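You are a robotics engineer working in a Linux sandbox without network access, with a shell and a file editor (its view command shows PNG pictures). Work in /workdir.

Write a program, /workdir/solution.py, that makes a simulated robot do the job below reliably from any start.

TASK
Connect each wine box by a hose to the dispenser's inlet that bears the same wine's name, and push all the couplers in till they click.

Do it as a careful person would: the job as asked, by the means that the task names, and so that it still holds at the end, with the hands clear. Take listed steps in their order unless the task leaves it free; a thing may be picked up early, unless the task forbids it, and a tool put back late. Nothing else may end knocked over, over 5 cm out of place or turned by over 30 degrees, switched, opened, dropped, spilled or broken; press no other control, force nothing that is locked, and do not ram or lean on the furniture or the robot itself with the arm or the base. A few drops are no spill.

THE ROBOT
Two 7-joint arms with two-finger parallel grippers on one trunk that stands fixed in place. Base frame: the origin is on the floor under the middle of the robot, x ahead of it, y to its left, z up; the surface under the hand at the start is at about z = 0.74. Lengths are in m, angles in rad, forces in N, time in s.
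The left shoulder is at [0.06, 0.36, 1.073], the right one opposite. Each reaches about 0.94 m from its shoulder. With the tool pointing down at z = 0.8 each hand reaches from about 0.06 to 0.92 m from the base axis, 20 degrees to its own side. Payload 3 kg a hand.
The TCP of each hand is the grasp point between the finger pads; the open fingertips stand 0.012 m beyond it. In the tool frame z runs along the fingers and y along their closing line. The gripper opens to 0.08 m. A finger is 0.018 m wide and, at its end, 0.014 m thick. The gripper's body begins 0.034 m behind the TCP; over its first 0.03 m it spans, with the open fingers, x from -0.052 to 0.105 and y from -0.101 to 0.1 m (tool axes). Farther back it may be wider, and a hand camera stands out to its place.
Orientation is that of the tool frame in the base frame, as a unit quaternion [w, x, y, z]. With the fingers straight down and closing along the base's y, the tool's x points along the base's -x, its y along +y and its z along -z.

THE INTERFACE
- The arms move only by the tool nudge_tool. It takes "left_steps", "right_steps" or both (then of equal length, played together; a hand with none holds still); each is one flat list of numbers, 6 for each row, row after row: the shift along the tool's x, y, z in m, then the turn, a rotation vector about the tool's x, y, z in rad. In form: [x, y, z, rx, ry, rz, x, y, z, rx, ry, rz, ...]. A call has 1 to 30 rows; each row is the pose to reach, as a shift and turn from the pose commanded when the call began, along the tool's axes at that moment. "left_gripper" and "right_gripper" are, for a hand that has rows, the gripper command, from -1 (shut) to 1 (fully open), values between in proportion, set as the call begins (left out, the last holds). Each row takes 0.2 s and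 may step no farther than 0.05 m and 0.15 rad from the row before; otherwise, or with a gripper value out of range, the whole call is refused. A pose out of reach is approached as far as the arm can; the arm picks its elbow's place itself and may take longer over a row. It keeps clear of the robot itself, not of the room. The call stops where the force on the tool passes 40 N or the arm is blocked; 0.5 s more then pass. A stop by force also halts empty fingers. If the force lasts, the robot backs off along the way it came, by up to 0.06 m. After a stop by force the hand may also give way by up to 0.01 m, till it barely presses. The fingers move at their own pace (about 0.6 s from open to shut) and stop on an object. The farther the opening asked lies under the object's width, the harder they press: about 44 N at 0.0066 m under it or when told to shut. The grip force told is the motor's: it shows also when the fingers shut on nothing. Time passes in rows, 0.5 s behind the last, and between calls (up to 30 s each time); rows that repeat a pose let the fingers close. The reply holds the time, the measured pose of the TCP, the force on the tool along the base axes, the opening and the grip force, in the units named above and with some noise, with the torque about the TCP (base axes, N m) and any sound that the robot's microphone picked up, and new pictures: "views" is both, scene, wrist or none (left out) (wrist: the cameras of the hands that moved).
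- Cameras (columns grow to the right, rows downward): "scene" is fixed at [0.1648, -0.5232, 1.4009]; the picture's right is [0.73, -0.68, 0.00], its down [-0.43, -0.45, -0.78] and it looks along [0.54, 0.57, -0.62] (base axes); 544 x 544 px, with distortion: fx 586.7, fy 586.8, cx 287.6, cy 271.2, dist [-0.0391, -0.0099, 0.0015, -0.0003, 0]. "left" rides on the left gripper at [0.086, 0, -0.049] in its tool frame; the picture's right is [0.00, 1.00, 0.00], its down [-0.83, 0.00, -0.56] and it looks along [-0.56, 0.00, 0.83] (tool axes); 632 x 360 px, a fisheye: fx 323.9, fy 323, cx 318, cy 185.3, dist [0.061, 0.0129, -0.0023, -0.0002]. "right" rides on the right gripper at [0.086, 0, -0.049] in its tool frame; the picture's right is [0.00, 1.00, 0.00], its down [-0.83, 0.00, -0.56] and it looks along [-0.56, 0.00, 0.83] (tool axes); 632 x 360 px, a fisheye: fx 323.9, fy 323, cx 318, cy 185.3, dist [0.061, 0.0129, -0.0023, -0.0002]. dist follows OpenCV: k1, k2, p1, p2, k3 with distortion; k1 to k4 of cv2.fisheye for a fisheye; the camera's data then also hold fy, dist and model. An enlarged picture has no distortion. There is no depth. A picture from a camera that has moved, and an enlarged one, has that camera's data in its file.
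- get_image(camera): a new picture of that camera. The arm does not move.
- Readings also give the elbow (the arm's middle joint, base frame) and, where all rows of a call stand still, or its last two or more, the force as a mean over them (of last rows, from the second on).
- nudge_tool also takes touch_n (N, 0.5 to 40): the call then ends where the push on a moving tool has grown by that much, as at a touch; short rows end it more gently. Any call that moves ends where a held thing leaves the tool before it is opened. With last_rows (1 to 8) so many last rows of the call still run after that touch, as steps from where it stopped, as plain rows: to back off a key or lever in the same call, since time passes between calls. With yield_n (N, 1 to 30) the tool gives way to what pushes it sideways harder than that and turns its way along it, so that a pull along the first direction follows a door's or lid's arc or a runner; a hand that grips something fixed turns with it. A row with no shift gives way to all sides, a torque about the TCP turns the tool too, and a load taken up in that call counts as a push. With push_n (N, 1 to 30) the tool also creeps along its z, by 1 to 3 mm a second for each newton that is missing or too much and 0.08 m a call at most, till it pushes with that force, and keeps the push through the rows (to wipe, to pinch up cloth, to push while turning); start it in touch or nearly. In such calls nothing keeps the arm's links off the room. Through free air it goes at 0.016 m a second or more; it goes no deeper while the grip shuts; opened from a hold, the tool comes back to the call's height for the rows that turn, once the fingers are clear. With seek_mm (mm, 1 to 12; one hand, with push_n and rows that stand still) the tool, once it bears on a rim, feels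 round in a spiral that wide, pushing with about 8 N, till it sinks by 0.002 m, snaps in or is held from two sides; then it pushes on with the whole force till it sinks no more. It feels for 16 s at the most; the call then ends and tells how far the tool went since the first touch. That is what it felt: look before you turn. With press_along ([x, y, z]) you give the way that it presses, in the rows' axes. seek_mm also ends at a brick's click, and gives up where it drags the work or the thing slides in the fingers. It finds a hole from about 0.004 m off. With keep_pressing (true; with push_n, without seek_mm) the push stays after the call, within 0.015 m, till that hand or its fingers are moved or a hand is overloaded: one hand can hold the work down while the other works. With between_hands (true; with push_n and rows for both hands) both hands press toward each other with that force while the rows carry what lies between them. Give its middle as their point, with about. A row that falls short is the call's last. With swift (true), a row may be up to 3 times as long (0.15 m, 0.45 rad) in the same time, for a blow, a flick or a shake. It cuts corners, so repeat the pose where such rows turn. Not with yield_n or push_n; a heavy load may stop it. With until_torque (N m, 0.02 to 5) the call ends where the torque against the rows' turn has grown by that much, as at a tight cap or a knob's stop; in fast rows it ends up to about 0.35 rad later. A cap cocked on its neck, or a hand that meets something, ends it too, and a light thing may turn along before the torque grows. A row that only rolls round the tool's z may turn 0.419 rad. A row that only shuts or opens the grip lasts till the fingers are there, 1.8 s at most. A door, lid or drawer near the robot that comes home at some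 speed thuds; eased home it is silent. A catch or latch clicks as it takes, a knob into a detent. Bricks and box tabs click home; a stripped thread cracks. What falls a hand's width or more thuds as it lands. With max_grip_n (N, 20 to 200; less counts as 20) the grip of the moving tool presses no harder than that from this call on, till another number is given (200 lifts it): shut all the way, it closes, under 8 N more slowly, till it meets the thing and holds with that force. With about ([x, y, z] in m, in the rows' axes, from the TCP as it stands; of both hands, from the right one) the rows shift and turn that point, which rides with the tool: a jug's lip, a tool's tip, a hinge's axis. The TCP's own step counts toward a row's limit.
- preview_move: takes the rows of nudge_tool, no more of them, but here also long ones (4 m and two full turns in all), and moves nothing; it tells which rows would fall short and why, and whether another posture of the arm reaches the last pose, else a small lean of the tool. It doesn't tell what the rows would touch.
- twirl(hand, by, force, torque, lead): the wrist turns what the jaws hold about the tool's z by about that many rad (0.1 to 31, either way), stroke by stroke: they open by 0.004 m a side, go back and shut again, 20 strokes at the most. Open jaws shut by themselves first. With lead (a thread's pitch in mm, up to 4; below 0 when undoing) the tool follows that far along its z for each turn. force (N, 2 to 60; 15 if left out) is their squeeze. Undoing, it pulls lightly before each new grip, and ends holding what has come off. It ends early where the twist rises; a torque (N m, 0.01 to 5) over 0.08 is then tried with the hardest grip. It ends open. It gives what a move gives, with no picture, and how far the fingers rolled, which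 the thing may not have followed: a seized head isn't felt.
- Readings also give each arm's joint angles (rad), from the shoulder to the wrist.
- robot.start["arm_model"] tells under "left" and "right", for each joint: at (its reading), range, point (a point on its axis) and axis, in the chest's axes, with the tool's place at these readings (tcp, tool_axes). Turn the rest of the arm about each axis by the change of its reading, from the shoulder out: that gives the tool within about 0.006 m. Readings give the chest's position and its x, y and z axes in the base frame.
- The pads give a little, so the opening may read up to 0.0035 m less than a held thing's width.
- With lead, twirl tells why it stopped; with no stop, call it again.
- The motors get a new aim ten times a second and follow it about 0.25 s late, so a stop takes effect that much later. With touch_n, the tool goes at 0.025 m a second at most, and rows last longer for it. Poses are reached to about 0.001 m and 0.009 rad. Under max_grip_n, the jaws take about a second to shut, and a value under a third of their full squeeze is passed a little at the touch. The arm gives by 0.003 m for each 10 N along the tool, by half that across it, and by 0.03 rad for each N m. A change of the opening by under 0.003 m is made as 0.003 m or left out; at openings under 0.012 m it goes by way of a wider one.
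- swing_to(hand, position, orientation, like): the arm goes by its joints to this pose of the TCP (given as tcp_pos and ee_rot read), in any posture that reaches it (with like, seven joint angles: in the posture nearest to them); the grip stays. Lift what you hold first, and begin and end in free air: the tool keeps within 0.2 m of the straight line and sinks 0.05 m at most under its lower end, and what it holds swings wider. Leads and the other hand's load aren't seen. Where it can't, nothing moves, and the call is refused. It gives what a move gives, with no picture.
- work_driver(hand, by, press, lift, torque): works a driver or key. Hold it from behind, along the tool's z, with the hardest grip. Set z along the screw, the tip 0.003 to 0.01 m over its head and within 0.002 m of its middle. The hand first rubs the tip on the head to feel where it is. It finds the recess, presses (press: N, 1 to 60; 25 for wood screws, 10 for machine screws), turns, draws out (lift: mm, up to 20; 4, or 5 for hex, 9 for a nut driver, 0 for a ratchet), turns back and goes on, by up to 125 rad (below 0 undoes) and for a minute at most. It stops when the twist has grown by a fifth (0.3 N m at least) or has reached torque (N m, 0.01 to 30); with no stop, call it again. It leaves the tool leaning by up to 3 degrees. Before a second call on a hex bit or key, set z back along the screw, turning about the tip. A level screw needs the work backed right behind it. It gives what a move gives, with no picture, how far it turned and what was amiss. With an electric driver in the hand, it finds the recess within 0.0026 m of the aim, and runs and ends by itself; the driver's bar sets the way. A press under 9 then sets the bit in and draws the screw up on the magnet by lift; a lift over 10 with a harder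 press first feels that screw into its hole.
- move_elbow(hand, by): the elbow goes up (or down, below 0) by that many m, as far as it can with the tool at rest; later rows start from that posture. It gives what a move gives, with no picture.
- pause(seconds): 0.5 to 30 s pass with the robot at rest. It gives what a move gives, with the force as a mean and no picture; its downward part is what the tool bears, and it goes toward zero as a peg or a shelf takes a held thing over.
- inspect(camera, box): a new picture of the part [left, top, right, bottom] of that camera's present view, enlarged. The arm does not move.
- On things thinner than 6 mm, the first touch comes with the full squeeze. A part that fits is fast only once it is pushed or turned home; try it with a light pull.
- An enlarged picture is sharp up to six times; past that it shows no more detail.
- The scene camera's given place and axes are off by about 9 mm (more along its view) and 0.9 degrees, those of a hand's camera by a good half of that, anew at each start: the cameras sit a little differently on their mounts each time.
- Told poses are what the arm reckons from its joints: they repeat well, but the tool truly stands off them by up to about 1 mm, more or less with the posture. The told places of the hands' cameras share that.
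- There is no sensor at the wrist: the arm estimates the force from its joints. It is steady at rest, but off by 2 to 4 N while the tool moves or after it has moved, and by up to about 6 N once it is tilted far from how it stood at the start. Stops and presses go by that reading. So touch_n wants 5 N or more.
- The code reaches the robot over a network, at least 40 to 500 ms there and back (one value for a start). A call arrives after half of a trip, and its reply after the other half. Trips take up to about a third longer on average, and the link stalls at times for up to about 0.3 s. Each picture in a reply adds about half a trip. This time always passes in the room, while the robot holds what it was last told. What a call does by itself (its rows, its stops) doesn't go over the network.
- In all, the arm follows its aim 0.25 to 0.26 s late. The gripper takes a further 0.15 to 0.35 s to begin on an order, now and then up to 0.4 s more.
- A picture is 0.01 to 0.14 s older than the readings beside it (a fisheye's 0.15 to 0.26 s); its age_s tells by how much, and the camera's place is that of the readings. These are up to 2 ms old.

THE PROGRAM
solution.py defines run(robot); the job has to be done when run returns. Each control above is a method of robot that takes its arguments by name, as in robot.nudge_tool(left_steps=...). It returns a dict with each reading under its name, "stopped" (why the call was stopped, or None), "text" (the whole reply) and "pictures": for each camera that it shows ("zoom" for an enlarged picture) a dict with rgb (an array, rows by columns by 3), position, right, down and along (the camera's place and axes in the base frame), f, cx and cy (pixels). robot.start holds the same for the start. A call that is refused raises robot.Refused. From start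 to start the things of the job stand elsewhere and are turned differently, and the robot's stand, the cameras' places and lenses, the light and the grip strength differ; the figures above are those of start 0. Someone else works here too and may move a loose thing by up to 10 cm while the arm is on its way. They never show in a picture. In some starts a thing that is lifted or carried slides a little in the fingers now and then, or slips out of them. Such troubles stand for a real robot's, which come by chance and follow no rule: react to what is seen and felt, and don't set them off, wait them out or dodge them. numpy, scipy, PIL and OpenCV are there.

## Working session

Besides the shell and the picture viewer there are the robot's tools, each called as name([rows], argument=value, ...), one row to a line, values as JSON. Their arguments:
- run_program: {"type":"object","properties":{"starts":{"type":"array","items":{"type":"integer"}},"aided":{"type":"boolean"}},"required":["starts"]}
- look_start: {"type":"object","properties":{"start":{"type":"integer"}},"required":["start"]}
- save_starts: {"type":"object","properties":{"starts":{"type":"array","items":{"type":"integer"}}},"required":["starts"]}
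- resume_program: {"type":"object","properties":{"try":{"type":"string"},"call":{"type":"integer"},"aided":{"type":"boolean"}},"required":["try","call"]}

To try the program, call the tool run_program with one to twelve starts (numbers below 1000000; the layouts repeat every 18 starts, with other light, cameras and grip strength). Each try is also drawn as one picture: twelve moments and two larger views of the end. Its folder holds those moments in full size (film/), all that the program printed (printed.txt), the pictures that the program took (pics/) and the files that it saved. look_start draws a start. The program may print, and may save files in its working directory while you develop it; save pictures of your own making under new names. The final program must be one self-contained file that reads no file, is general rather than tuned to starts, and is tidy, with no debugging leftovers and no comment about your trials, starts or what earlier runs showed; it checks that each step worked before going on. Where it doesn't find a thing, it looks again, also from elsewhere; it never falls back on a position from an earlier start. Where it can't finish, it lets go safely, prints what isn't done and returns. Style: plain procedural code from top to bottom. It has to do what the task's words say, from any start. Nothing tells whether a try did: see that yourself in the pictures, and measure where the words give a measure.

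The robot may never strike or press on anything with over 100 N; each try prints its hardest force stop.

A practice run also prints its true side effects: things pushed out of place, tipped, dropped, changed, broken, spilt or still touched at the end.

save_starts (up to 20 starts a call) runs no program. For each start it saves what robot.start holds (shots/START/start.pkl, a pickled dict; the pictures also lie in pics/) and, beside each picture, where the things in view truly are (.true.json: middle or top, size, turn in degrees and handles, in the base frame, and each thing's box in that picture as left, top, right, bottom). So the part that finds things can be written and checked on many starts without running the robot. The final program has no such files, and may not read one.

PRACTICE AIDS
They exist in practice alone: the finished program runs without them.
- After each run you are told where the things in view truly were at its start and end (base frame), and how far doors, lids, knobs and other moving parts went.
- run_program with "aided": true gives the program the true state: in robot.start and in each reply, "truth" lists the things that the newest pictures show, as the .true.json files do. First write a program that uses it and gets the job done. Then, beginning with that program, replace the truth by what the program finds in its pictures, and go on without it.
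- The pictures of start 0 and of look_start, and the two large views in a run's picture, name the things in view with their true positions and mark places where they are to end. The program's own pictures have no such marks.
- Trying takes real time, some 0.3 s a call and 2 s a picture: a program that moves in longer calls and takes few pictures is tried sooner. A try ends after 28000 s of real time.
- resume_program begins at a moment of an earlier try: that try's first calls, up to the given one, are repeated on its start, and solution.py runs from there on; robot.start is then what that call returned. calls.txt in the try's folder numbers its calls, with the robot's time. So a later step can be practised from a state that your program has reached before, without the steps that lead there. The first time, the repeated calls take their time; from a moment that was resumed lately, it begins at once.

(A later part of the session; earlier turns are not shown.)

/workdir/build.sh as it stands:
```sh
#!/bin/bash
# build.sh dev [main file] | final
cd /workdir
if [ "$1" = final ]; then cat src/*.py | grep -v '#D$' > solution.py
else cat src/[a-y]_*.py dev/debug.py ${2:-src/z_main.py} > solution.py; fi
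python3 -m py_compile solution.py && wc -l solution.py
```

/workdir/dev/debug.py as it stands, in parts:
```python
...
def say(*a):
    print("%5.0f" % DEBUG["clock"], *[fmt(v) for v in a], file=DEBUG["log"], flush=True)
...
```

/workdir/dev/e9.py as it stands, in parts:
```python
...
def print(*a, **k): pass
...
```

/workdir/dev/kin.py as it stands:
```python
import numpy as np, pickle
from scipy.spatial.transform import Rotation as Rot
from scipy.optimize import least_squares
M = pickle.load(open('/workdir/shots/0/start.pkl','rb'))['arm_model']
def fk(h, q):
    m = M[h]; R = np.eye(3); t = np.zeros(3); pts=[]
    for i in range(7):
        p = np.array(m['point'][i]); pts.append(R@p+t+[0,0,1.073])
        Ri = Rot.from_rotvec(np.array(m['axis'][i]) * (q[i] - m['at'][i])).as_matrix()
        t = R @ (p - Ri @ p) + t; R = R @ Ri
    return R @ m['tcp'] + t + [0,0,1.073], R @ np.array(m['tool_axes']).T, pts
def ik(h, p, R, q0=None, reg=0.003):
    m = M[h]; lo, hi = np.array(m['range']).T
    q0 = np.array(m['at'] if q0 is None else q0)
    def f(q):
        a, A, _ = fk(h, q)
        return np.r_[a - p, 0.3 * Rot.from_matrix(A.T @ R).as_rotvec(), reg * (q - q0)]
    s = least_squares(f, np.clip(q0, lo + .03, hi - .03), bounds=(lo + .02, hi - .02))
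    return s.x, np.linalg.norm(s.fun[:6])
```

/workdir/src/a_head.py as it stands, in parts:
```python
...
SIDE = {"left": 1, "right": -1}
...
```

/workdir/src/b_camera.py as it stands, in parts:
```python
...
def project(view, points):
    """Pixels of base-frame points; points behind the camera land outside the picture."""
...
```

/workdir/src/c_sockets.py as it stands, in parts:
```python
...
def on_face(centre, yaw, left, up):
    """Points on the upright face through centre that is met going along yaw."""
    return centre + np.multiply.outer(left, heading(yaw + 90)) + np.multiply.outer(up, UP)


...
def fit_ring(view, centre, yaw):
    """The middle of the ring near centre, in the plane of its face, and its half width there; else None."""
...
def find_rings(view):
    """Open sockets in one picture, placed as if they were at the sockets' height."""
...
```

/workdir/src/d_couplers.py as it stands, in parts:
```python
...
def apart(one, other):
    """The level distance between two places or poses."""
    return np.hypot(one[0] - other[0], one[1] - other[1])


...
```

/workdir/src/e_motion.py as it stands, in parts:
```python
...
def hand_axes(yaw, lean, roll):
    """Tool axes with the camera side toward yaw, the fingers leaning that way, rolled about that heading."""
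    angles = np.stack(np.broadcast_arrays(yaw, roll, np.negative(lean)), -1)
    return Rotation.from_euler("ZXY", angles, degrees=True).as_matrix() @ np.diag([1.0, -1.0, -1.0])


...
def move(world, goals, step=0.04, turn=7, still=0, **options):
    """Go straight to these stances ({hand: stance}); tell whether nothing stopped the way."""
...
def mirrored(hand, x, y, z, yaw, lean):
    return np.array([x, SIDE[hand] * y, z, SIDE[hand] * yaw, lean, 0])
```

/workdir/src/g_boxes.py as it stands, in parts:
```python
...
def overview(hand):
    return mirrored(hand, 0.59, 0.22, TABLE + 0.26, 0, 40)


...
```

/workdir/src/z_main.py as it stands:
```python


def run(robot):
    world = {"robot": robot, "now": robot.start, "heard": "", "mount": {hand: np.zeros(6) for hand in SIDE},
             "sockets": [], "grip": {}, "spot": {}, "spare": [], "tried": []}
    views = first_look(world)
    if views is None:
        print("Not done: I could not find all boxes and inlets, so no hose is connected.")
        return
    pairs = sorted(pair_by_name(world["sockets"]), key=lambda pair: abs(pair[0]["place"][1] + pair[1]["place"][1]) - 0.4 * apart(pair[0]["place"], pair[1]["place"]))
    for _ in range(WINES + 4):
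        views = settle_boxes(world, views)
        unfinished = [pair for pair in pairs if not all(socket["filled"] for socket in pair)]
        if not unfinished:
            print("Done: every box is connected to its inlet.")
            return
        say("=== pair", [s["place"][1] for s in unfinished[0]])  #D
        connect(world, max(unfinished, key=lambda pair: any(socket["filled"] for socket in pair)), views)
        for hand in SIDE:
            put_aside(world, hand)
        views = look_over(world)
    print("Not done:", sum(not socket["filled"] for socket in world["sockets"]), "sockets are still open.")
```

View /workdir/runs/019_start14/film.png

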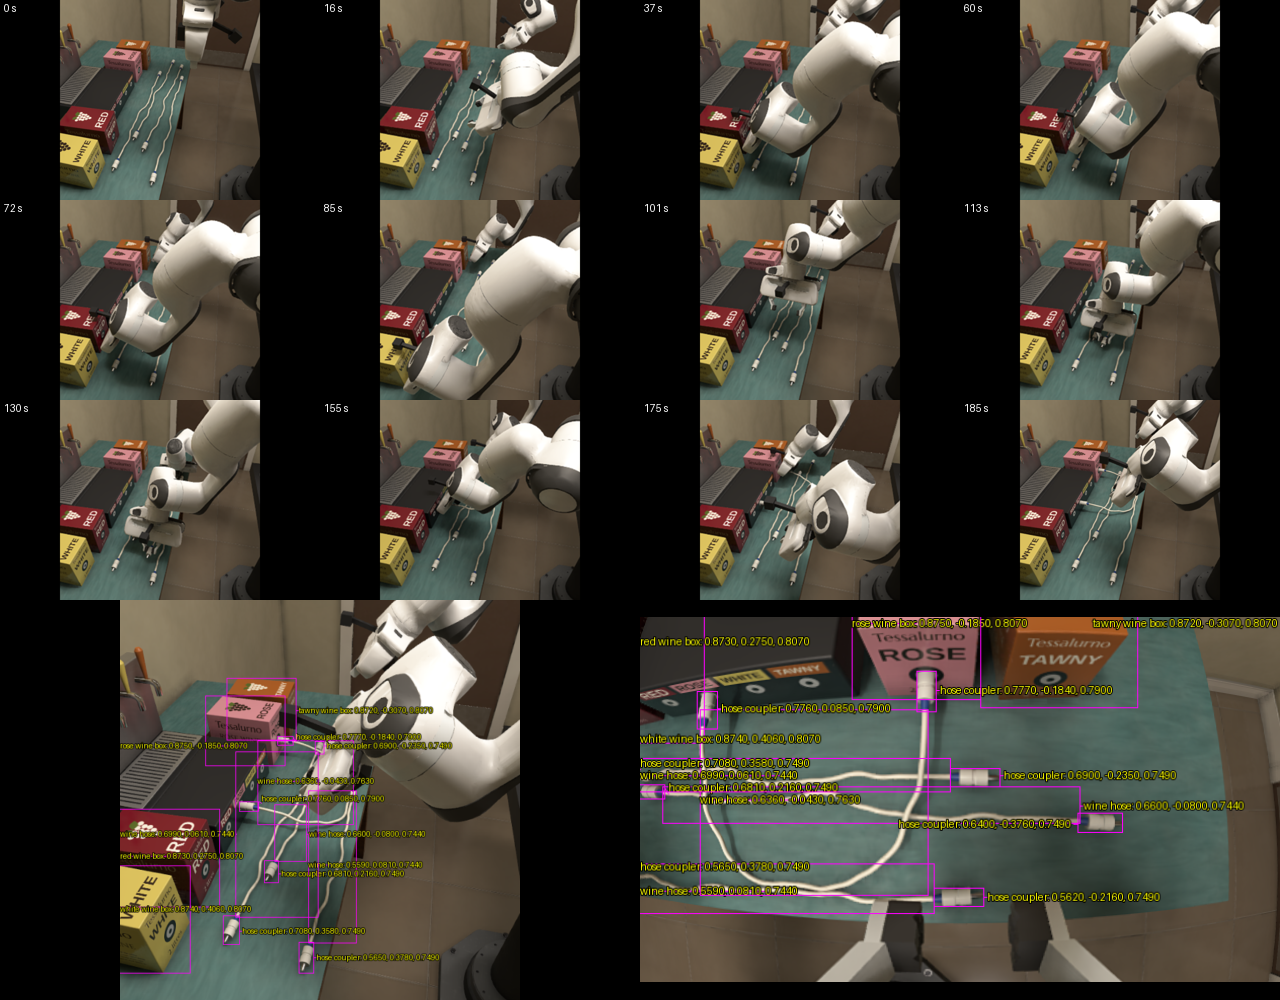

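```bash
cd /workdir; ./build.sh dev
```

```text
1003 solution.py
```

run_program(starts=[14,3])

```text
start 14: the program crashed; ended at 124 s after 63 calls; force stops 0; side effects: wine hose1 a is still touched; picture: runs/020_start14/film.png
truly, at the start (base frame, m): wine hose middle [0.563, 0.082, 0.744]; hose coupler middle [0.565, 0.378, 0.749], turned 0.0 degrees; hose coupler middle [0.561, -0.215, 0.749], turned 0.0 degrees; wine hose middle [0.605, -0.036, 0.744]; hose coupler middle [0.63, 0.259, 0.749], turned -5.0 degrees; hose coupler middle [0.581, -0.332, 0.749], turned -5.0 degrees; wine hose middle [0.66, -0.08, 0.744]; hose coupler middle [0.681, 0.216, 0.749], turned -4.0 degrees; hose coupler middle [0.64, -0.376, 0.749], turned -4.0 degrees; wine hose middle [0.699, 0.061, 0.744]; hose coupler middle [0.708, 0.358, 0.749], turned -2.0 degrees; hose coupler middle [0.69, -0.235, 0.749], turned -2.0 degrees
truly, at the end (base frame, m): wine hose middle [0.563, 0.082, 0.744]; hose coupler middle [0.565, 0.378, 0.749], turned 0.0 degrees; hose coupler middle [0.561, -0.215, 0.749], turned 0.0 degrees; wine hose middle [0.588, 0.015, 0.755]; hose coupler middle [0.595, 0.307, 0.793], turned -5.0 degrees; hose coupler middle [0.587, -0.281, 0.749], turned -1.0 degrees; wine hose middle [0.66, -0.08, 0.744]; hose coupler middle [0.681, 0.216, 0.749], turned -4.0 degrees; hose coupler middle [0.64, -0.376, 0.749], turned -4.0 degrees; wine hose middle [0.699, 0.061, 0.744]; hose coupler middle [0.708, 0.358, 0.749], turned -2.0 degrees; hose coupler middle [0.69, -0.235, 0.749], turned -2.0 degrees; red wine box middle [0.872, 0.275, 0.807], turned -87.0 degrees; white wine box middle [0.875, 0.405, 0.807], turned -90.0 degrees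; rose wine box middle [0.875, -0.185, 0.807], turned -91.0 degrees; tawny wine box middle [0.87, -0.307, 0.807], turned -86.0 degrees
Traceback (most recent call last):
  File "solution.py", line 999, in run
    connect(world, max(unfinished, key=lambda pair: any(socket["filled"] for socket in pair)), views)
    ~~~~~~~^^^^^^^^^^^^^^^^^^^^^^^^^^^^^^^^^^^^^^^^^^^^^^^^^^^^^^^^^^^^^^^^^^^^^^^^^^^^^^^^^^^^^^^^^^
  File "solution.py", line 943, in connect
    if not take_both_ends(world, views):
           ~~~~~~~~~~~~~~^^^^^^^^^^^^^^
  File "solution.py", line 842, in take_both_ends
    return end is not None and take(world, OTHER[hand], end, 0.025)
                               ~~~~^^^^^^^^^^^^^^^^^^^^^^^^^^^^^^^^
  File "solution.py", line 791, in take
    if grasp(world, hand, plan):
       ~~~~~^^^^^^^^^^^^^^^^^^^
  File "solution.py", line 751, in grasp
    move(world, {hand: goal}, step=0.005, still=1, touch_n=8)
    ~~~~^^^^^^^^^^^^^^^^^^^^^^^^^^^^^^^^^^^^^^^^^^^^^^^^^^^^^
  File "solution.py", line 413, in move
    if nudge(world, rows, **options)["stopped"]:
       ~~~~~^^^^^^^^^^^^^^^^^^^^^^^^
  File "solution.py", line 393, in nudge
    reply = world["robot"].nudge_tool(**steps, **options)
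Refused: row 1 steps farther than a row can; nothing moved

start 3: the program crashed; ended at 470 s after 245 calls; force stops 0; side effects: wine hose0 b is still touched; picture: runs/020_start3/film.png
truly, at the start (base frame, m): wine hose middle [0.586, -0.004, 0.745]; hose coupler middle [0.602, 0.291, 0.749], turned -8.0 degrees; hose coupler middle [0.596, -0.299, 0.749], turned 2.0 degrees; wine hose middle [0.582, 0.071, 0.746]; hose coupler middle [0.575, 0.365, 0.749], turned -3.0 degrees; hose coupler middle [0.648, -0.216, 0.749], turned 20.0 degrees; wine hose middle [0.668, 0.04, 0.744]; hose coupler middle [0.675, 0.337, 0.749], turned -1.0 degrees; hose coupler middle [0.666, -0.257, 0.749], turned 2.0 degrees; wine hose middle [0.701, 0.111, 0.744]; hose coupler middle [0.694, 0.408, 0.749], turned 1.0 degrees; hose coupler middle [0.708, -0.185, 0.749], turned 1.0 degrees; tawny wine box middle [0.817, -0.323, 0.807], turned -98.0 degrees; rose wine box middle [0.87, -0.175, 0.807], turned -90.0 degrees
truly, at the end (base frame, m): wine hose middle [0.574, -0.023, 0.758]; hose coupler middle [0.629, 0.266, 0.749], turned 165.0 degrees; hose coupler middle [0.584, -0.312, 0.792], turned 13.0 degrees; wine hose middle [0.656, 0.202, 0.763]; hose coupler middle [0.772, 0.417, 0.79], turned -70.0 degrees; hose coupler middle [0.776, 0.015, 0.79], turned 92.0 degrees; wine hose middle [0.636, -0.044, 0.762]; hose coupler middle [0.776, 0.085, 0.79], turned -88.0 degrees; hose coupler middle [0.777, -0.175, 0.79], turned 92.0 degrees; wine hose middle [0.671, -0.015, 0.744]; hose coupler middle [0.752, 0.25, 0.751], turned -167.0 degrees; hose coupler middle [0.715, -0.285, 0.75], turned -122.0 degrees; tawny wine box middle [0.869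, -0.33, 0.807], turned -97.0 degrees; red wine box middle [0.871, 0.271, 0.807], turned -86.0 degrees; rose wine box middle [0.876, -0.175, 0.807], turned -90.0 degrees; white wine box middle [0.864, 0.451, 0.807], turned -70.0 degrees
Traceback (most recent call last):
  File "solution.py", line 999, in run
    connect(world, max(unfinished, key=lambda pair: any(socket["filled"] for socket in pair)), views)
    ~~~~~~~^^^^^^^^^^^^^^^^^^^^^^^^^^^^^^^^^^^^^^^^^^^^^^^^^^^^^^^^^^^^^^^^^^^^^^^^^^^^^^^^^^^^^^^^^^
  File "solution.py", line 943, in connect
    if not take_both_ends(world, views):
           ~~~~~~~~~~~~~~^^^^^^^^^^^^^^
  File "solution.py", line 842, in take_both_ends
    return end is not None and take(world, OTHER[hand], end, 0.025)
                               ~~~~^^^^^^^^^^^^^^^^^^^^^^^^^^^^^^^^
  File "solution.py", line 791, in take
    if grasp(world, hand, plan):
       ~~~~~^^^^^^^^^^^^^^^^^^^
  File "solution.py", line 751, in grasp
    move(world, {hand: goal}, step=0.005, still=1, touch_n=8)
    ~~~~^^^^^^^^^^^^^^^^^^^^^^^^^^^^^^^^^^^^^^^^^^^^^^^^^^^^^
  File "solution.py", line 413, in move
    if nudge(world, rows, **options)["stopped"]:
       ~~~~~^^^^^^^^^^^^^^^^^^^^^^^^
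  File "solution.py", line 393, in nudge
    reply = world["robot"].nudge_tool(**steps, **options)
Refused: row 1 steps farther than a row can; nothing moved
```

```bash
cd /workdir; tail -3 runs/020_start14/log.txt | cut -c1-200; tail -4 runs/020_start14/calls.txt | cut -c1-400; grep -v "offers" runs/020_start3/log.txt | cut -c1-200 | sed 's/stopped in row.*hand): the force.*/touch/'
```

```text
  122    ! right [[0.587 -0.229 0.963 -35.2 38.1 0.842]]  [] [right hand out of reach, approached as far as the arm can: row 1 (row 1: joint 5, 6 at its end (1 is at the sh]
  123    ! right [[0.586 -0.230 0.959 -36.3 38.1 0.716]]  [] [right hand out of reach, approached as far as the arm can: row 1 (row 1: joint 5, 6 at its end (1 is at the sh]
  124    ! right [[0.585 -0.233 0.951 -38.6 38.5 1.1]]  [] [right hand out of reach, approached as far as the arm can: row 3 (row 3: joint 5, 6 at its end (1 is at the sh]
59 119.9 s get_image
60 122.0 s nudge_tool
61 122.9 s nudge_tool
62 124.2 s nudge_tool
   22 ease right [0.733 -0.312 0.790] -7.5 depth 0.054 aim -7.5
   45 ease left [0.770 0.390 0.790] 28.5 depth 0.020 aim 28.5
   57 ease left [0.783 0.265 0.790] 4.0 depth 0.007 aim 4.0
   69 ease right [0.786 -0.175 0.790] 0.000 depth 0.007 aim 0.000
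   81 ease right [0.786 -0.175 0.790] 0.000 depth 0.007 aim 0.000
   93 ease left [0.786 0.398 0.790] 28.5 depth 0.003 aim 20.9
  111 ease right [0.786 -0.175 0.790] 0.000 depth 0.006 aim 0.000
  123 ease right [0.787 -0.175 0.790] 0.000 depth 0.006 aim 0.000
  140 ease left [0.784 0.265 0.790] 4.0 depth 0.006 aim 4.0
  157 ease left [0.784 0.265 0.790] 4.0 depth 0.006 aim 4.0
  173 ease left [0.785 0.265 0.790] 2.0 depth 0.006 aim 2.0
  190 === pair [0.084 -0.175]
  197 look down right [0.666 -0.256 -89.0] found [0.666 -0.255 -89.0]
  197 grasp right [0.666 -0.250 0.756 -89.0 35.0 0.000] gap 0.034 cost 0.340
  204 landed [-0.880 0.014 -0.300]
  208 grip right tip [33.1 -0.034 -7.4] way [-0.166 0.109] match 0.554 free 18.8 gap 16.5
  214 drawn to [0.645 -0.272] moved [[0.675 0.309 89.0]] length [0.582]
  217 drawn to [0.623 -0.293] moved [[0.675 0.286 85.0] [0.629 -0.183 115.0]] length [0.582 0.111]
  222 look down left [0.675 0.286 85.0] found [0.675 0.284 85.0]
  222 grasp left [0.675 0.280 0.756 95.0 35.0 0.000] gap 0.045 cost 0.561
  228 landed [-0.198 0.542 0.400]
  232 grip left tip [33.0 -1.0 -5.8] way [-1.5 1.7] match 0.662 free 18.8 gap 16.8
  243 plug left [0.790 0.084 0.790] roll 0 room 0.022
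  245 grip left tip [33.3 -0.247 -5.9] way [0.182 1.7] match 0.529 free 19.0 gap 16.8
  245 socket [0.789 0.084 0.791] 0.000 by [-0.732 0.026 0.786] 0.000 ring [-0.195 0.218 0.000]
  253    ! left [[0.761 0.085 0.797 -0.252 33.4 -0.044]] touch
  253 slid -5.2 [4.1 1.8 -1.3]
  256    ! left [[0.770 0.085 0.797 -0.059 32.6 0.614]]  [heard: snap] []
  256 push {'push_n': 28, 'yield_n': 3} short -14.0 [-0.059 32.6 0.614] [-27.0 4.8 1.4] heard: snap
  268 plug right [0.788 -0.175 0.790] roll 0 room 0.020
  270 grip right tip [33.4 -0.907 -7.8] way [-0.464 0.062] match 0.544 free 19.2 gap 16.5
  270 socket [0.787 -0.175 0.790] 0.000 by [-0.821 0.320 0.434] 0.500 ring [-0.436 0.469 0.000]
  278    ! right [[0.758 -0.174 0.797 0.396 34.7 0.116]] touch
  278 slid -4.8 [-3.3 0.900 -1.9]
  281    ! right [[0.771 -0.174 0.798 -0.192 34.5 0.540]]  [heard: snap] []
  281 push {'push_n': 28, 'yield_n': 3} short -17.2 [-0.192 34.5 0.540] [-25.9 -0.900 1.4] heard: snap
  291 === pair [0.419 0.014]
  296 look down right [0.636 -0.215 -61.0] found [0.635 -0.215 -62.0]
  296 grasp right [0.633 -0.211 0.756 -62.0 35.0 0.000] gap 0.027 cost 0.270
  303 landed [-0.122 -0.202 0.300]
  307 grip right tip [32.1 -0.176 -7.8] way [-0.298 -0.113] match 0.623 free 17.8 gap 16.2
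  313 drawn to [0.611 -0.232] moved [[0.570 0.341 83.0]] length [0.574]
  316 drawn to [0.596 -0.258] moved [[0.567 0.316 87.0]] length [0.575]
  321 look down left [0.567 0.316 87.0] found [0.567 0.315 87.0]
  321 grasp left [0.567 0.311 0.756 87.0 35.0 0.000] gap 0.027 cost 0.270
  328 landed [0.086 -0.056 -0.300]
  331 grip left tip [31.9 0.071 -6.3] way [0.601 2.6] match 0.625 free 17.5 gap 16.2
  342 plug right [0.790 0.014 0.790] roll 0 room 0.017
  344 grip right tip [32.2 -0.704 -8.0] way [-0.647 0.081] match 0.592 free 17.9 gap 16.2
  344 socket [0.789 0.015 0.791] 0.000 by [-0.601 0.239 1.4] 0.000 ring [0.183 0.368 0.000]
  351    ! right [[0.761 0.015 0.798 0.944 34.7 -0.055]] touch
  351 slid -3.7 [-4.2 1.2 -3.5]
  355    ! right [[0.771 0.015 0.799 0.725 34.4 0.015]]  [heard: snap] []
  355 push {'push_n': 28, 'yield_n': 3} short -13.5 [0.725 34.4 0.015] [-28.0 -2.4 0.600] heard: snap
  366 plug left [0.784 0.419 0.790] roll -12 room 0.012
  368 grip left tip [31.6 -0.292 -3.9] way [0.297 7.1] match 0.583 free 17.3 gap 16.2
  368 socket [0.784 0.420 0.789] 20.5 by [0.481 0.663 -0.709] 1.5 ring [0.382 0.427 0.000]
  376    ! left [[0.756 0.412 0.797 20.2 27.9 -12.0]] touch
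  376 slid -1.6 [2.3 0.200 0.100]
  378 plug left [0.784 0.420 0.789] roll -9 room 0.010
  380 grip left tip [31.6 -0.444 -3.9] way [0.050 7.1] match 0.616 free 17.3 gap 16.2
  380 lay down left [0.670 0.392 20.2]
  394 again left [0.665 0.390 20.2] [[0.668 0.424 42.0] [0.614 0.311 67.0]]
  398 look down left [0.668 0.424 42.0] found [0.668 0.424 43.0]
  398 grasp left [0.664 0.420 0.756 43.0 35.0 0.000] gap 0.027 cost 0.270
  404 landed [-0.142 0.206 0.200]
  408 grip left tip [32.2 -0.657 -8.3] way [-0.262 -0.039] match 0.574 free 18.0 gap 16.2
  413 plug left [0.784 0.420 0.789] roll -12 room 0.012
  415 grip left tip [32.4 -0.325 -8.0] way [0.285 -0.036] match 0.581 free 18.1 gap 16.2
  415 socket [0.784 0.420 0.791] 20.5 by [-0.564 -0.090 1.3] 0.000 ring [-0.076 -0.171 0.709]
  423    ! left [[0.756 0.412 0.798 20.4 34.7 -12.0]] touch
  423 slid -4.0 [0.700 -0.600 -0.100]
  427    ! left [[0.765 0.416 0.798 20.3 33.9 -12.2]]  [heard: snap] []
  427 push {'push_n': 28, 'yield_n': 3} short -14.0 [20.3 33.9 -12.2] [-26.5 -7.4 0.600] heard: snap
  436 === pair [-0.056 -0.319]
  442 look down right [0.607 -0.256 -74.0] found [0.607 -0.255 -74.0]
  442 grasp right [0.606 -0.251 0.756 -74.0 35.0 0.000] gap 0.027 cost 0.270
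  449 landed [0.260 -1.1 -0.300]
  453 grip right tip [31.0 0.276 -7.2] way [0.395 0.559] match 0.540 free 16.7 gap 16.5
  459 drawn to [0.592 -0.278] moved [[0.640 0.293 73.0]] length [0.573]
  461 drawn to [0.583 -0.307] moved [[0.629 0.265 73.0]] length [0.574]
  464    ! left [[0.601 0.222 0.958 33.3 37.8 -0.350]]  [] [left hand out of reach, approached as far as the arm can: row 6 (row 6: joint 5, 6 at its end (1 is at the sho]
  464 look down left [0.629 0.265 73.0] found [0.629 0.265 73.0]
  464 grasp left [0.628 0.261 0.756 73.0 35.0 0.000] gap 0.034 cost 0.340
  467    ! left [[0.600 0.224 0.957 34.0 38.0 -1.0]]  [] [left hand out of reach, approached as far as the arm can: row 1 (row 1: joint 5, 6 at its end (1 is at the sho]
  468    ! left [[0.601 0.227 0.948 36.1 38.0 -1.0]]  [] [left hand out of reach, approached as far as the arm can: row 1 (row 1: joint 5, 6 at its end (1 is at the sho]
  470    ! left [[0.601 0.229 0.935 38.9 37.9 -1.7]]  [] [left hand out of reach, approached as far as the arm can: row 4 (row 4: joint 5, 6 at its end (1 is at the sho]
```

```bash
cd /workdir; cat > dev/t.py <<'E'
exec(open('/workdir/dev/data.py').read())
exec(open('/workdir/dev/kin.py').read())
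for k in ('at','range','point','axis'): print(k,np.array(M['left'][k]).round(2).tolist())
print(np.array(M['right']['range']).round(2).tolist())
def family(h,st):
    R=hand_axes(*st[3:]); rng=np.random.default_rng(0); lo,hi=np.array(M[h]['range']).T; out=[]
    for _ in range(60):
        q,e=ik(h,st[:3],R,rng.uniform(lo,hi),reg=0.0003)
        if e<0.002: out.append(np.r_[q,fk(h,q)[2][3]])
    return np.array(out)
for st in (overview('left'),[.63,.22,.905,85,35,0],[.63,.22,.756,85,35,0]):
    F=family('left',np.array(st,float)); F=F[np.argsort(F[:,8])]
    print(st); print(F[::max(1,len(F)//14)].round(2))
E
python3 dev/t.py; grep -c . runs/020_start14/calls.txt; ls runs/020_start14 | head -20; head -c 600 runs/020_start14/printed.txt
```

```text
at [0.12, -0.23, 0.09, 2.26, 0.02, 1.11, 0.2]
range [[-2.86, 2.86], [-1.73, 1.73], [-2.86, 2.86], [0.1, 3.04], [-2.86, 2.86], [-0.58, 3.12], [-3.65, 2.08]]
point [[0.06, 0.36, 0.0], [0.06, 0.36, 0.0], [-0.01, 0.37, 0.31], [0.07, 0.35, 0.33], [0.44, 0.27, 0.23], [0.44, 0.27, 0.23], [0.53, 0.26, 0.12]]
axis [[0.0, 0.0, -1.0], [0.12, 0.99, 0.0], [0.23, -0.03, -0.97], [0.21, 0.98, 0.02], [-0.88, 0.18, 0.44], [0.2, 0.98, 0.0], [-0.0, -0.0, 1.0]]
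[[-2.86, 2.86], [-1.73, 1.73], [-2.86, 2.86], [0.1, 3.04], [-2.86, 2.86], [-0.58, 3.12], [-3.65, 2.08]]
[ 0.59  0.22  1.    0.   40.    0.  ]
[[-1.79 -0.31  1.99  2.05 -2.84 -0.29  0.06  0.16  0.25  1.36]
 [ 1.19  0.25 -0.84  2.05  2.84 -0.29  0.69  0.17  0.26  1.37]
 [ 1.18  0.24 -0.82  2.06  2.8  -0.29  0.73  0.17  0.26  1.37]
 [ 0.99  0.2  -0.55  2.11  2.4  -0.31  1.14  0.17  0.27  1.37]
 [-2.33 -0.17  2.81  2.16  2.2  -0.33  1.34  0.17  0.28  1.37]
 [ 0.3   0.15  0.23  2.21  1.94 -0.39  1.57  0.18  0.3   1.37]
 [ 1.92  0.04 -1.79  2.44 -1.31  0.05 -1.71  0.14  0.34  1.39]
 [-0.73 -0.01  0.86  2.44 -1.35  0.08 -1.68  0.14  0.35  1.39]
 [ 0.07 -0.01  0.06  2.44 -1.36  0.09 -1.68  0.14  0.35  1.39]
 [ 0.61 -0.01 -0.47  2.44 -1.37  0.09 -1.67  0.14  0.35  1.39]
 [ 1.12 -0.01 -0.99  2.44 -1.38  0.1  -1.67  0.14  0.35  1.39]
 [-0.49  0.28  1.08  2.25  1.68 -0.56  1.74  0.2   0.35  1.37]
 [ 1.41 -0.02 -1.27  2.43 -1.39  0.11 -1.66  0.14  0.36  1.39]
 [ 1.74 -0.4  -1.52  2.42 -1.62  0.44 -1.62  0.16  0.46  1.37]
 [ 1.77 -0.69 -1.49  2.43 -1.74  0.7  -1.66  0.18  0.54  1.32]
 [-1.24  1.71  1.77  2.5  -2.16  1.55 -1.95  0.24  0.63  1.05]]
[0.63, 0.22, 0.905, 85, 35, 0]
[[-1.58 -1.55  1.62  1.89  0.98  1.3  -1.88  0.14  0.04  1.08]
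 [-1.58 -1.71  1.53  1.87  1.12  1.42 -1.94  0.15  0.05  1.03]
 [-1.62 -1.18  1.81  1.93  0.62  1.07 -1.69  0.16  0.06  1.18]
 [ 1.44  0.94 -1.18  1.95  0.32  0.96 -1.5   0.17  0.1   1.23]
 [ 1.19  0.64 -0.88  1.96 -0.13  0.93 -1.2   0.21  0.17  1.3 ]
 [ 1.08  0.57 -0.75  1.95 -0.25  0.95 -1.12  0.22  0.19  1.31]
 [ 0.96  0.53 -0.63  1.95 -0.35  0.97 -1.06  0.22  0.21  1.31]
 [ 0.81  0.48 -0.45  1.94 -0.45  1.   -0.99  0.23  0.23  1.32]
 [ 0.76  0.47 -0.4   1.94 -0.48  1.01 -0.97  0.24  0.24  1.32]
 [-2.46 -0.46  2.83  1.93 -0.53  1.03 -0.94  0.24  0.25  1.32]
 [ 2.83 -0.61 -2.33  1.88 -1.03  1.34 -0.67  0.29  0.37  1.3 ]
 [-0.47  0.75  1.04  1.87 -1.18  1.48 -0.61  0.31  0.41  1.28]
 [-0.58  0.93  1.23  1.86 -1.34  1.64 -0.57  0.33  0.44  1.24]
 [-0.66  1.25  1.47  1.85 -1.59  1.92 -0.54  0.35  0.48  1.16]
 [ 2.49 -1.71 -1.4   1.87 -2.    2.31 -0.62  0.36  0.49  1.04]]
[0.63, 0.22, 0.756, 85, 35, 0]
[[ 1.48  1.55 -1.23  1.82  1.    1.05 -1.73  0.17  0.05  1.05]
 [-1.62 -1.71  1.82  1.81  1.16  1.17 -1.79  0.15  0.05  1.01]
 [ 1.31  1.21 -0.99  1.87  0.54  0.81 -1.49  0.21  0.08  1.14]
 [-2.1  -0.93  2.44  1.89 -0.02  0.72 -1.15  0.25  0.14  1.21]
 [ 0.92  0.86 -0.58  1.89 -0.21  0.74 -1.02  0.27  0.16  1.23]
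 [ 0.86  0.83 -0.51  1.89 -0.29  0.75 -0.97  0.28  0.17  1.23]
 [ 0.77  0.8  -0.42  1.88 -0.4   0.77 -0.9   0.28  0.19  1.24]
 [-2.43 -0.78  2.78  1.88 -0.46  0.79 -0.86  0.29  0.2   1.24]
 [-2.49 -0.77  2.84  1.87 -0.52  0.8  -0.83  0.3   0.21  1.24]
 [ 0.23  0.76  0.15  1.83 -0.88  0.97 -0.63  0.33  0.28  1.25]
 [ 2.84 -0.98 -2.35  1.8  -1.33  1.33 -0.48  0.36  0.39  1.2 ]
 [-0.35  1.02  0.85  1.79 -1.38  1.37 -0.47  0.36  0.4   1.19]
 [-0.55  1.32  1.17  1.79 -1.68  1.68 -0.46  0.37  0.46  1.12]
 [-0.58  1.38  1.22  1.79 -1.73  1.73 -0.47  0.37  0.47  1.1 ]
 [ 2.48 -1.71 -1.7   1.81 -2.04  2.01 -0.54  0.36  0.49  1.02]]
62
calls.txt
film
film.png
grip001.pkl
log.txt
pics
printed.txt
solution.py
Traceback (most recent call last):
  File "solution.py", line 999, in run
    connect(world, max(unfinished, key=lambda pair: any(socket["filled"] for socket in pair)), views)
    ~~~~~~~^^^^^^^^^^^^^^^^^^^^^^^^^^^^^^^^^^^^^^^^^^^^^^^^^^^^^^^^^^^^^^^^^^^^^^^^^^^^^^^^^^^^^^^^^^
  File "solution.py", line 943, in connect
    if not take_both_ends(world, views):
           ~~~~~~~~~~
```

```bash
cd /workdir; cat > dev/t.py <<'E'
exec(open('/workdir/dev/data.py').read())
exec(open('/workdir/dev/kin.py').read())
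def planar(h,st):
    m=M[h]; lo,hi=np.array(m['range']).T; R=hand_axes(*st[3:])
    def f(q):
        a,A,_=fk(h,q); return np.r_[a-st[:3],.3*Rotation.from_matrix(A.T@R).as_rotvec(),0.01*q[2]]
    best=None
    for q5 in (0,-1.2,1.2):
        s=least_squares(f,[0.1,.5,0,1.8,q5,.6,-q5],bounds=(np.r_[lo[:5],0,lo[6]],hi))
        if best is None or s.cost<best.cost: best=s
    return best.x,best.cost
for st in ([.77,.40,.798,0,35,0],[.77,.28,.798,0,35,0],[.77,.18,.798,0,35,0],[.77,.08,.798,0,35,0],[.77,-.05,.798,0,35,0],[.77,.36,.798,0,28,0],[.77,.36,.798,0,42,0],[.68,.36,.825,0,35,0],[.6,.36,.825,0,35,0],[.6,.36,.756,0,35,0],[.74,.36,.905,0,35,0],[.58,.36,.955,0,35,0],[.58,.36,.955,0,20,0],[.59,.22,1,0,40,0],[.58,.26,.94,0,55,0],[.59,.22,1,0,25,0],[.66,.22,1.04,0,20,0],[.58,.16,.96,180,-10,0],[.6,.28,.905,180,-25,0],[.6,.3,.96,120,10,0],[.65,.45,.756,130,35,0],[.65,.45,.756,-40,35,0]):
    q,c=planar('left',np.array(st,float)); print(st,q.round(2),'%.0e'%c)
for i in (3,14):
    f=sorted(glob.glob(f'/workdir/runs/*_start{i}/calls.txt'))[-1]
E
python3 dev/t.py
```

```text
[0.77, 0.4, 0.798, 0, 35, 0] [-0.39  0.87  0.22  1.7  -1.45  0.   -1.99] 3e-06
[0.77, 0.28, 0.798, 0, 35, 0] [-0.02  0.83  0.01  1.7  -1.38  0.   -1.77] 7e-09
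[0.77, 0.18, 0.798, 0, 35, 0] [ 0.16  0.85 -0.    1.66 -1.26  0.1  -1.75] 1e-24
[0.77, 0.08, 0.798, 0, 35, 0] [ 0.33  0.91 -0.    1.55 -1.08  0.21 -1.8 ] 2e-26
[0.77, -0.05, 0.798, 0, 35, 0] [ 0.52  1.07 -0.    1.24 -0.83  0.4  -1.91] 3e-25
[0.77, 0.36, 0.798, 0, 28, 0] [-0.    0.78  0.    1.87  0.    0.   -3.14] 6e-20
[0.77, 0.36, 0.798, 0, 42, 0] [-0.25  0.87  0.16  1.55 -2.31  0.   -1.02] 1e-06
[0.68, 0.36, 0.825, 0, 35, 0] [-0.32  0.62  0.2   1.92 -2.16  0.   -1.18] 2e-06
[0.6, 0.36, 0.825, 0, 35, 0] [-0.19  0.46  0.14  2.12 -2.86  0.04 -0.37] 1e-06
[0.6, 0.36, 0.756, 0, 35, 0] [-0.28  0.63  0.22  2.09 -2.86  0.17 -0.43] 2e-06
[0.74, 0.36, 0.905, 0, 35, 0] [-0.28  0.52  0.18  2.02 -0.93  0.   -2.37] 2e-06
[0.58, 0.36, 0.955, 0, 35, 0] [-1.23  0.16  1.03  2.46 -1.55  0.   -1.83] 6e-05
[0.58, 0.36, 0.955, 0, 20, 0] [-0.   -0.    0.    2.54  0.    0.25 -3.14] 5e-22
[0.59, 0.22, 1, 0, 40, 0] [ 0.13 -0.01 -0.    2.44 -1.36  0.09 -1.68] 3e-19
[0.58, 0.26, 0.94, 0, 55, 0] [ 0.18  0.07 -0.    2.41 -2.68  0.33 -0.33] 3e-27
[0.59, 0.22, 1, 0, 25, 0] [ 0.24 -0.03 -0.    2.46 -0.34  0.31 -2.59] 8e-25
[0.66, 0.22, 1.04, 0, 20, 0] [ 0.24  0.1   0.    2.14 -0.15  0.57 -2.79] 6e-26
[0.58, 0.16, 0.96, 180, -10, 0] [ 0.38  0.11  0.    2.29 -0.12  0.58  0.47] 3e-25
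[0.6, 0.28, 0.905, 180, -25, 0] [ 0.07  0.19  0.    2.47 -0.61  0.05  0.67] 2e-26
[0.6, 0.3, 0.96, 120, 10, 0] [ 0.15  0.18 -0.    2.12 -0.17  0.96 -0.8 ] 7e-30
[0.65, 0.45, 0.756, 130, 35, 0] [-0.03  0.84 -0.    1.64 -0.52  1.13 -0.56] 8e-20
[0.65, 0.45, 0.756, -40, 35, 0] [-0.17  0.67  0.    2.03  1.53  0.45  0.85] 6e-22
```

```bash
cd /workdir; cat > dev/e12.py <<'E'
def run(robot):
    world = {"robot": robot, "now": robot.start, "heard": "", "mount": {hand: np.zeros(6) for hand in SIDE}}
    def show(tag):
        say(tag, *[np.r_[np.array(world["now"][h + "_joint angles"])[[0, 2, 4, 5, 6]], abs(world["now"][h + "_elbow"][1])].round(2).tolist() for h in SIDE])
    g = overview("left")
    x, y, z, w = Rotation.from_matrix(hand_axes(*g[3:])).as_quat()
    r = robot.swing_to(hand="left", position=g[:3].tolist(), orientation=[w, x, y, z], like=[-1.3, 0.7, 1.5, 2.43, -1.74, 0.7, -1.66])
    world["now"] = {**world["now"], **r}; show("swing"); say(r["text"][-200:])
    for k in range(2):
        for g in ((.59, .22, 1, 0, 40), (.74, .28, .905, 0, 35), (.70, .28, .80, 0, 35), (.74, .40, .905, 0, 35), (.70, .40, .80, 0, 35), (.7, .4, .905, 0, 35), (.59, .22, 1, 0, 40), (.63, .22, .905, 85, 35), (.63, .25, .80, 85, 35), (.68, .16, .825, 0, 35), (.70, .16, .80, 0, 35), (.7, .16, .905, 0, 35), (.58, .36, .955, 0, 35)):
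            move(world, {h: mirrored(h, *g) for h in SIDE}); show(g)
E
./build.sh dev dev/e12.py
```

```text
992 solution.py
```

run_program(starts=[8])

```text
start 8: the program ran to its end; ended at 57 s after 28 calls; force stops 0; side effects: none; picture: runs/021_start8/film.png
truly, at the start (base frame, m): wine hose middle [0.613, -0.056, 0.744]; hose coupler middle [0.579, 0.239, 0.749], turned 7.0 degrees; hose coupler middle [0.65, -0.35, 0.749], turned 8.0 degrees; wine hose middle [0.645, 0.142, 0.744]; hose coupler middle [0.641, 0.438, 0.749], turned 0.0 degrees; hose coupler middle [0.674, -0.153, 0.749], turned 12.0 degrees; wine hose middle [0.72, -0.015, 0.745]; hose coupler middle [0.678, 0.276, 0.749], turned 18.0 degrees; hose coupler middle [0.726, -0.31, 0.749], turned 1.0 degrees; wine hose middle [0.74, 0.099, 0.745]; hose coupler middle [0.742, 0.396, 0.749], turned 1.0 degrees; hose coupler middle [0.75, -0.196, 0.749], turned 4.0 degrees
truly, at the end (base frame, m): wine hose middle [0.613, -0.056, 0.744]; hose coupler middle [0.579, 0.239, 0.749], turned 7.0 degrees; hose coupler middle [0.65, -0.35, 0.749], turned 8.0 degrees; wine hose middle [0.645, 0.142, 0.744]; hose coupler middle [0.641, 0.438, 0.749], turned 0.0 degrees; hose coupler middle [0.674, -0.153, 0.749], turned 12.0 degrees; wine hose middle [0.72, -0.015, 0.745]; hose coupler middle [0.678, 0.276, 0.749], turned 18.0 degrees; hose coupler middle [0.726, -0.31, 0.749], turned 1.0 degrees; wine hose middle [0.74, 0.099, 0.745]; hose coupler middle [0.742, 0.396, 0.749], turned 1.0 degrees; hose coupler middle [0.75, -0.196, 0.749], turned 4.0 degrees; tawny wine box middle [0.847, -0.311, 0.807], turned -90.0 degrees; red wine box middle [0.853, 0.265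, 0.807], turned -90.0 degrees; white wine box middle [0.875, 0.41, 0.807], turned -90.0 degrees; rose wine box middle [0.875, -0.18, 0.807], turned -90.0 degrees
```

```bash
cd /workdir; cut -c1-220 runs/021_start8/log.txt
```

```text
    0 swing [-1.4 1.6 -1.7 0.650 -1.6 0.520] [0.200 0.130 0.030 1.1 0.310 0.350]
    0  [0.199, -0.225, 0.127, 2.239, 0.031, 1.126, 0.309]
right_elbow: [0.067, -0.348, 1.3992]
chest position: [-0.0001, 0.0001, 1.073]
chest axes: [[1.0, 0.0002, 0.0], [-0.0002, 1.0, 0.0], [0.0, 0.0, 1.0]]
   11 (0.590 0.220 1 0 40) [-1.4 1.6 -1.7 0.640 -1.6 0.520] [0.130 -0.000 -1.4 0.080 -1.6 0.350]
   13 (0.740 0.280 0.905 0 35) [-0.930 1.1 -1.7 0.650 -1.9 0.540] [-0.090 0.110 -1.1 0.050 -2.1 0.370]
   14 (0.700 0.280 0.800 0 35) [-0.890 1.0 -2.1 0.620 -1.7 0.550] [0.660 -0.760 -1.1 -0.440 -1.6 0.230]
   16 (0.740 0.400 0.905 0 35) [-1.1 1.1 -1.7 0.500 -2.2 0.570] [0.310 -0.680 -2.0 -0.530 -1.0 0.330]
   18 (0.700 0.400 0.800 0 35) [-1.1 0.950 -2.0 0.460 -1.9 0.590] [-0.430 0.240 -2.1 -0.010 -1.3 0.460]
   20 (0.700 0.400 0.905 0 35) [-1.2 1.1 -1.7 0.440 -2.1 0.570] [0.240 -0.550 -1.9 -0.400 -1.2 0.340]
   22 (0.590 0.220 1 0 40) [-1.4 1.6 -1.6 0.520 -1.6 0.490] [1.5 -1.4 -2.2 -0.320 -0.550 0.230]
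   23    ! left right [[0.608 0.221 0.956 39.4 37.7 -0.122] [0.604 -0.220 0.964 -32.2 38.2 0.093]]  [] [right hand out of reach, approached as far as the arm can: row 6 (row 6: joint 5, 6 at its end (1 is at the sh]
   23 (0.630 0.220 0.905 85 35) [-0.880 1.3 -1.4 0.980 -1.1 0.430] [1.3 -1.2 -2.9 -0.570 0.810 0.140]
   24    ! left right [[0.612 0.223 0.938 44.0 37.8 -0.185] [0.604 -0.221 0.960 -33.2 38.4 0.869]]  [] [right hand out of reach, approached as far as the arm can: row 1 (row 1: joint 5, 6 at its end (1 is at the sh]
   24 (0.630 0.250 0.800 85 35) [-0.790 1.2 -1.4 1.0 -1.0 0.430] [1.3 -1.2 -2.9 -0.560 0.820 0.140]
   27 (0.680 0.160 0.825 0 35) [-0.610 0.950 -1.9 0.660 -1.5 0.470] [0.770 -0.590 -2.5 -0.270 -0.120 0.200]
   28 (0.700 0.160 0.800 0 35) [-0.550 0.900 -2.0 0.650 -1.5 0.460] [0.720 -0.570 -2.5 -0.280 -0.140 0.200]
   30 (0.700 0.160 0.905 0 35) [-0.670 1.1 -1.7 0.660 -1.7 0.460] [0.830 -0.740 -2.5 -0.460 -0.100 0.200]
   33 (0.580 0.360 0.955 0 35) [-1.5 1.4 -1.6 0.180 -1.9 0.480] [0.250 -0.370 -2.6 -0.230 -0.580 0.360]
   35 (0.590 0.220 1 0 40) [-1.4 1.6 -1.5 0.270 -1.6 0.410] [1.4 -1.2 -2.7 -0.290 -0.140 0.250]
   38 (0.740 0.280 0.905 0 35) [-0.820 0.980 -1.6 0.510 -1.9 0.500] [0.540 -0.670 -2.3 -0.470 -0.500 0.270]
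   40 (0.700 0.280 0.800 0 35) [-0.770 0.860 -2.0 0.490 -1.6 0.520] [0.170 -0.160 -2.3 -0.090 -0.730 0.330]
   42 (0.740 0.400 0.905 0 35) [-0.980 0.920 -1.5 0.350 -2.2 0.540] [0.140 -0.410 -2.3 -0.440 -0.750 0.360]
   43 (0.700 0.400 0.800 0 35) [-0.950 0.800 -2.0 0.320 -1.8 0.560] [-0.260 0.090 -2.4 -0.090 -0.910 0.420]
   45 (0.700 0.400 0.905 0 35) [-1.0 0.900 -1.6 0.290 -2.0 0.530] [0.030 -0.260 -2.4 -0.330 -0.840 0.370]
   47 (0.590 0.220 1 0 40) [-1.1 1.3 -1.3 0.080 -1.7 0.340] [1.4 -1.3 -2.6 -0.300 -0.200 0.240]
   49    ! left right [[0.610 0.219 0.956 39.1 37.5 -0.345] [0.605 -0.220 0.965 -32.0 38.3 0.435]]  [] [right hand out of reach, approached as far as the arm can: row 6 (row 6: joint 5, 6 at its end (1 is at the sh]
   49 (0.630 0.220 0.905 85 35) [-0.780 1.2 -1.4 0.880 -1.1 0.400] [1.3 -1.2 -2.8 -0.570 0.780 0.140]
   50    ! left right [[0.611 0.224 0.938 44.6 37.6 -0.303] [0.604 -0.221 0.961 -33.5 38.5 1.1]]  [] [right hand out of reach, approached as far as the arm can: row 1 (row 1: joint 5, 6 at its end (1 is at the sh]
   50 (0.630 0.250 0.800 85 35) [-0.700 1.1 -1.4 0.960 -1.0 0.410] [1.3 -1.2 -2.8 -0.570 0.810 0.140]
   52 (0.680 0.160 0.825 0 35) [-0.550 0.880 -1.9 0.600 -1.5 0.450] [0.760 -0.570 -2.6 -0.270 -0.050 0.200]
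   53 (0.700 0.160 0.800 0 35) [-0.500 0.830 -1.9 0.600 -1.5 0.440] [0.710 -0.550 -2.5 -0.280 -0.060 0.200]
   55 (0.700 0.160 0.905 0 35) [-0.610 0.980 -1.7 0.610 -1.7 0.450] [0.820 -0.710 -2.5 -0.450 -0.040 0.200]
   57 (0.580 0.360 0.955 0 35) [-1.3 1.1 -1.6 0.010 -1.8 0.430] [0.210 -0.330 -2.6 -0.220 -0.560 0.360]
```

```bash
cd /workdir; cat > dev/t7.py <<'E'
exec(open('/workdir/dev/data.py').read())
import sys
ims=[]
for f in sys.argv[1:]:
    view,zoom,s,(p,R)=pickle.load(open(f,'rb'))
    for v in (view,zoom): v['rgb']=v['rgb'].astype(np.float32)
    rings=find_rings(view); ring=min(rings,key=lambda r:apart(r,s['place'])) if rings else s['place']
    fit=fit_ring(zoom,ring,s['yaw'])
    print(f[-25:],len(rings),fit and (fit[0],round(fit[1]*1000,2)))
    im=np.clip(zoom['rgb']*1.3,0,255).astype(np.uint8)
    if fit:
        t=np.linspace(0,2*np.pi,24)
        for q in project(zoom,on_face(fit[0],s['yaw'],fit[1]*np.cos(t),fit[1]*np.sin(t))): cv2.circle(im,tuple((q*16).round().astype(int)),16,(255,0,0),-1,shift=4)
    u,v=project(zoom,ring).astype(int); im=np.pad(im,((200,200),(200,200),(0,0)))
    ims.append(np.vstack([cv2.resize(view['rgb'].astype(np.uint8),(400,228),interpolation=cv2.INTER_AREA),im[v+60:v+340,u:u+400]]))
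cv2.imwrite('v/m.png',np.hstack(ims)[...,::-1])
E
ls runs/020_start3/ring*; python3 dev/t7.py $(ls runs/020_start3/ring* | sed -n '3,6p')
```

```text
runs/020_start3/ring004.pkl
runs/020_start3/ring006.pkl
runs/020_start3/ring010.pkl
runs/020_start3/ring012.pkl
runs/020_start3/ring014.pkl
runs/020_start3/ring017.pkl
ns/020_start3/ring010.pkl 2 (array([0.79  , 0.0145, 0.7895]), np.float64(11.22))
ns/020_start3/ring012.pkl 1 (array([0.7839, 0.4202, 0.7896]), np.float64(10.96))
ns/020_start3/ring014.pkl 0 None
ns/020_start3/ring017.pkl 1 (array([0.784 , 0.4201, 0.7897]), np.float64(11.1))
```

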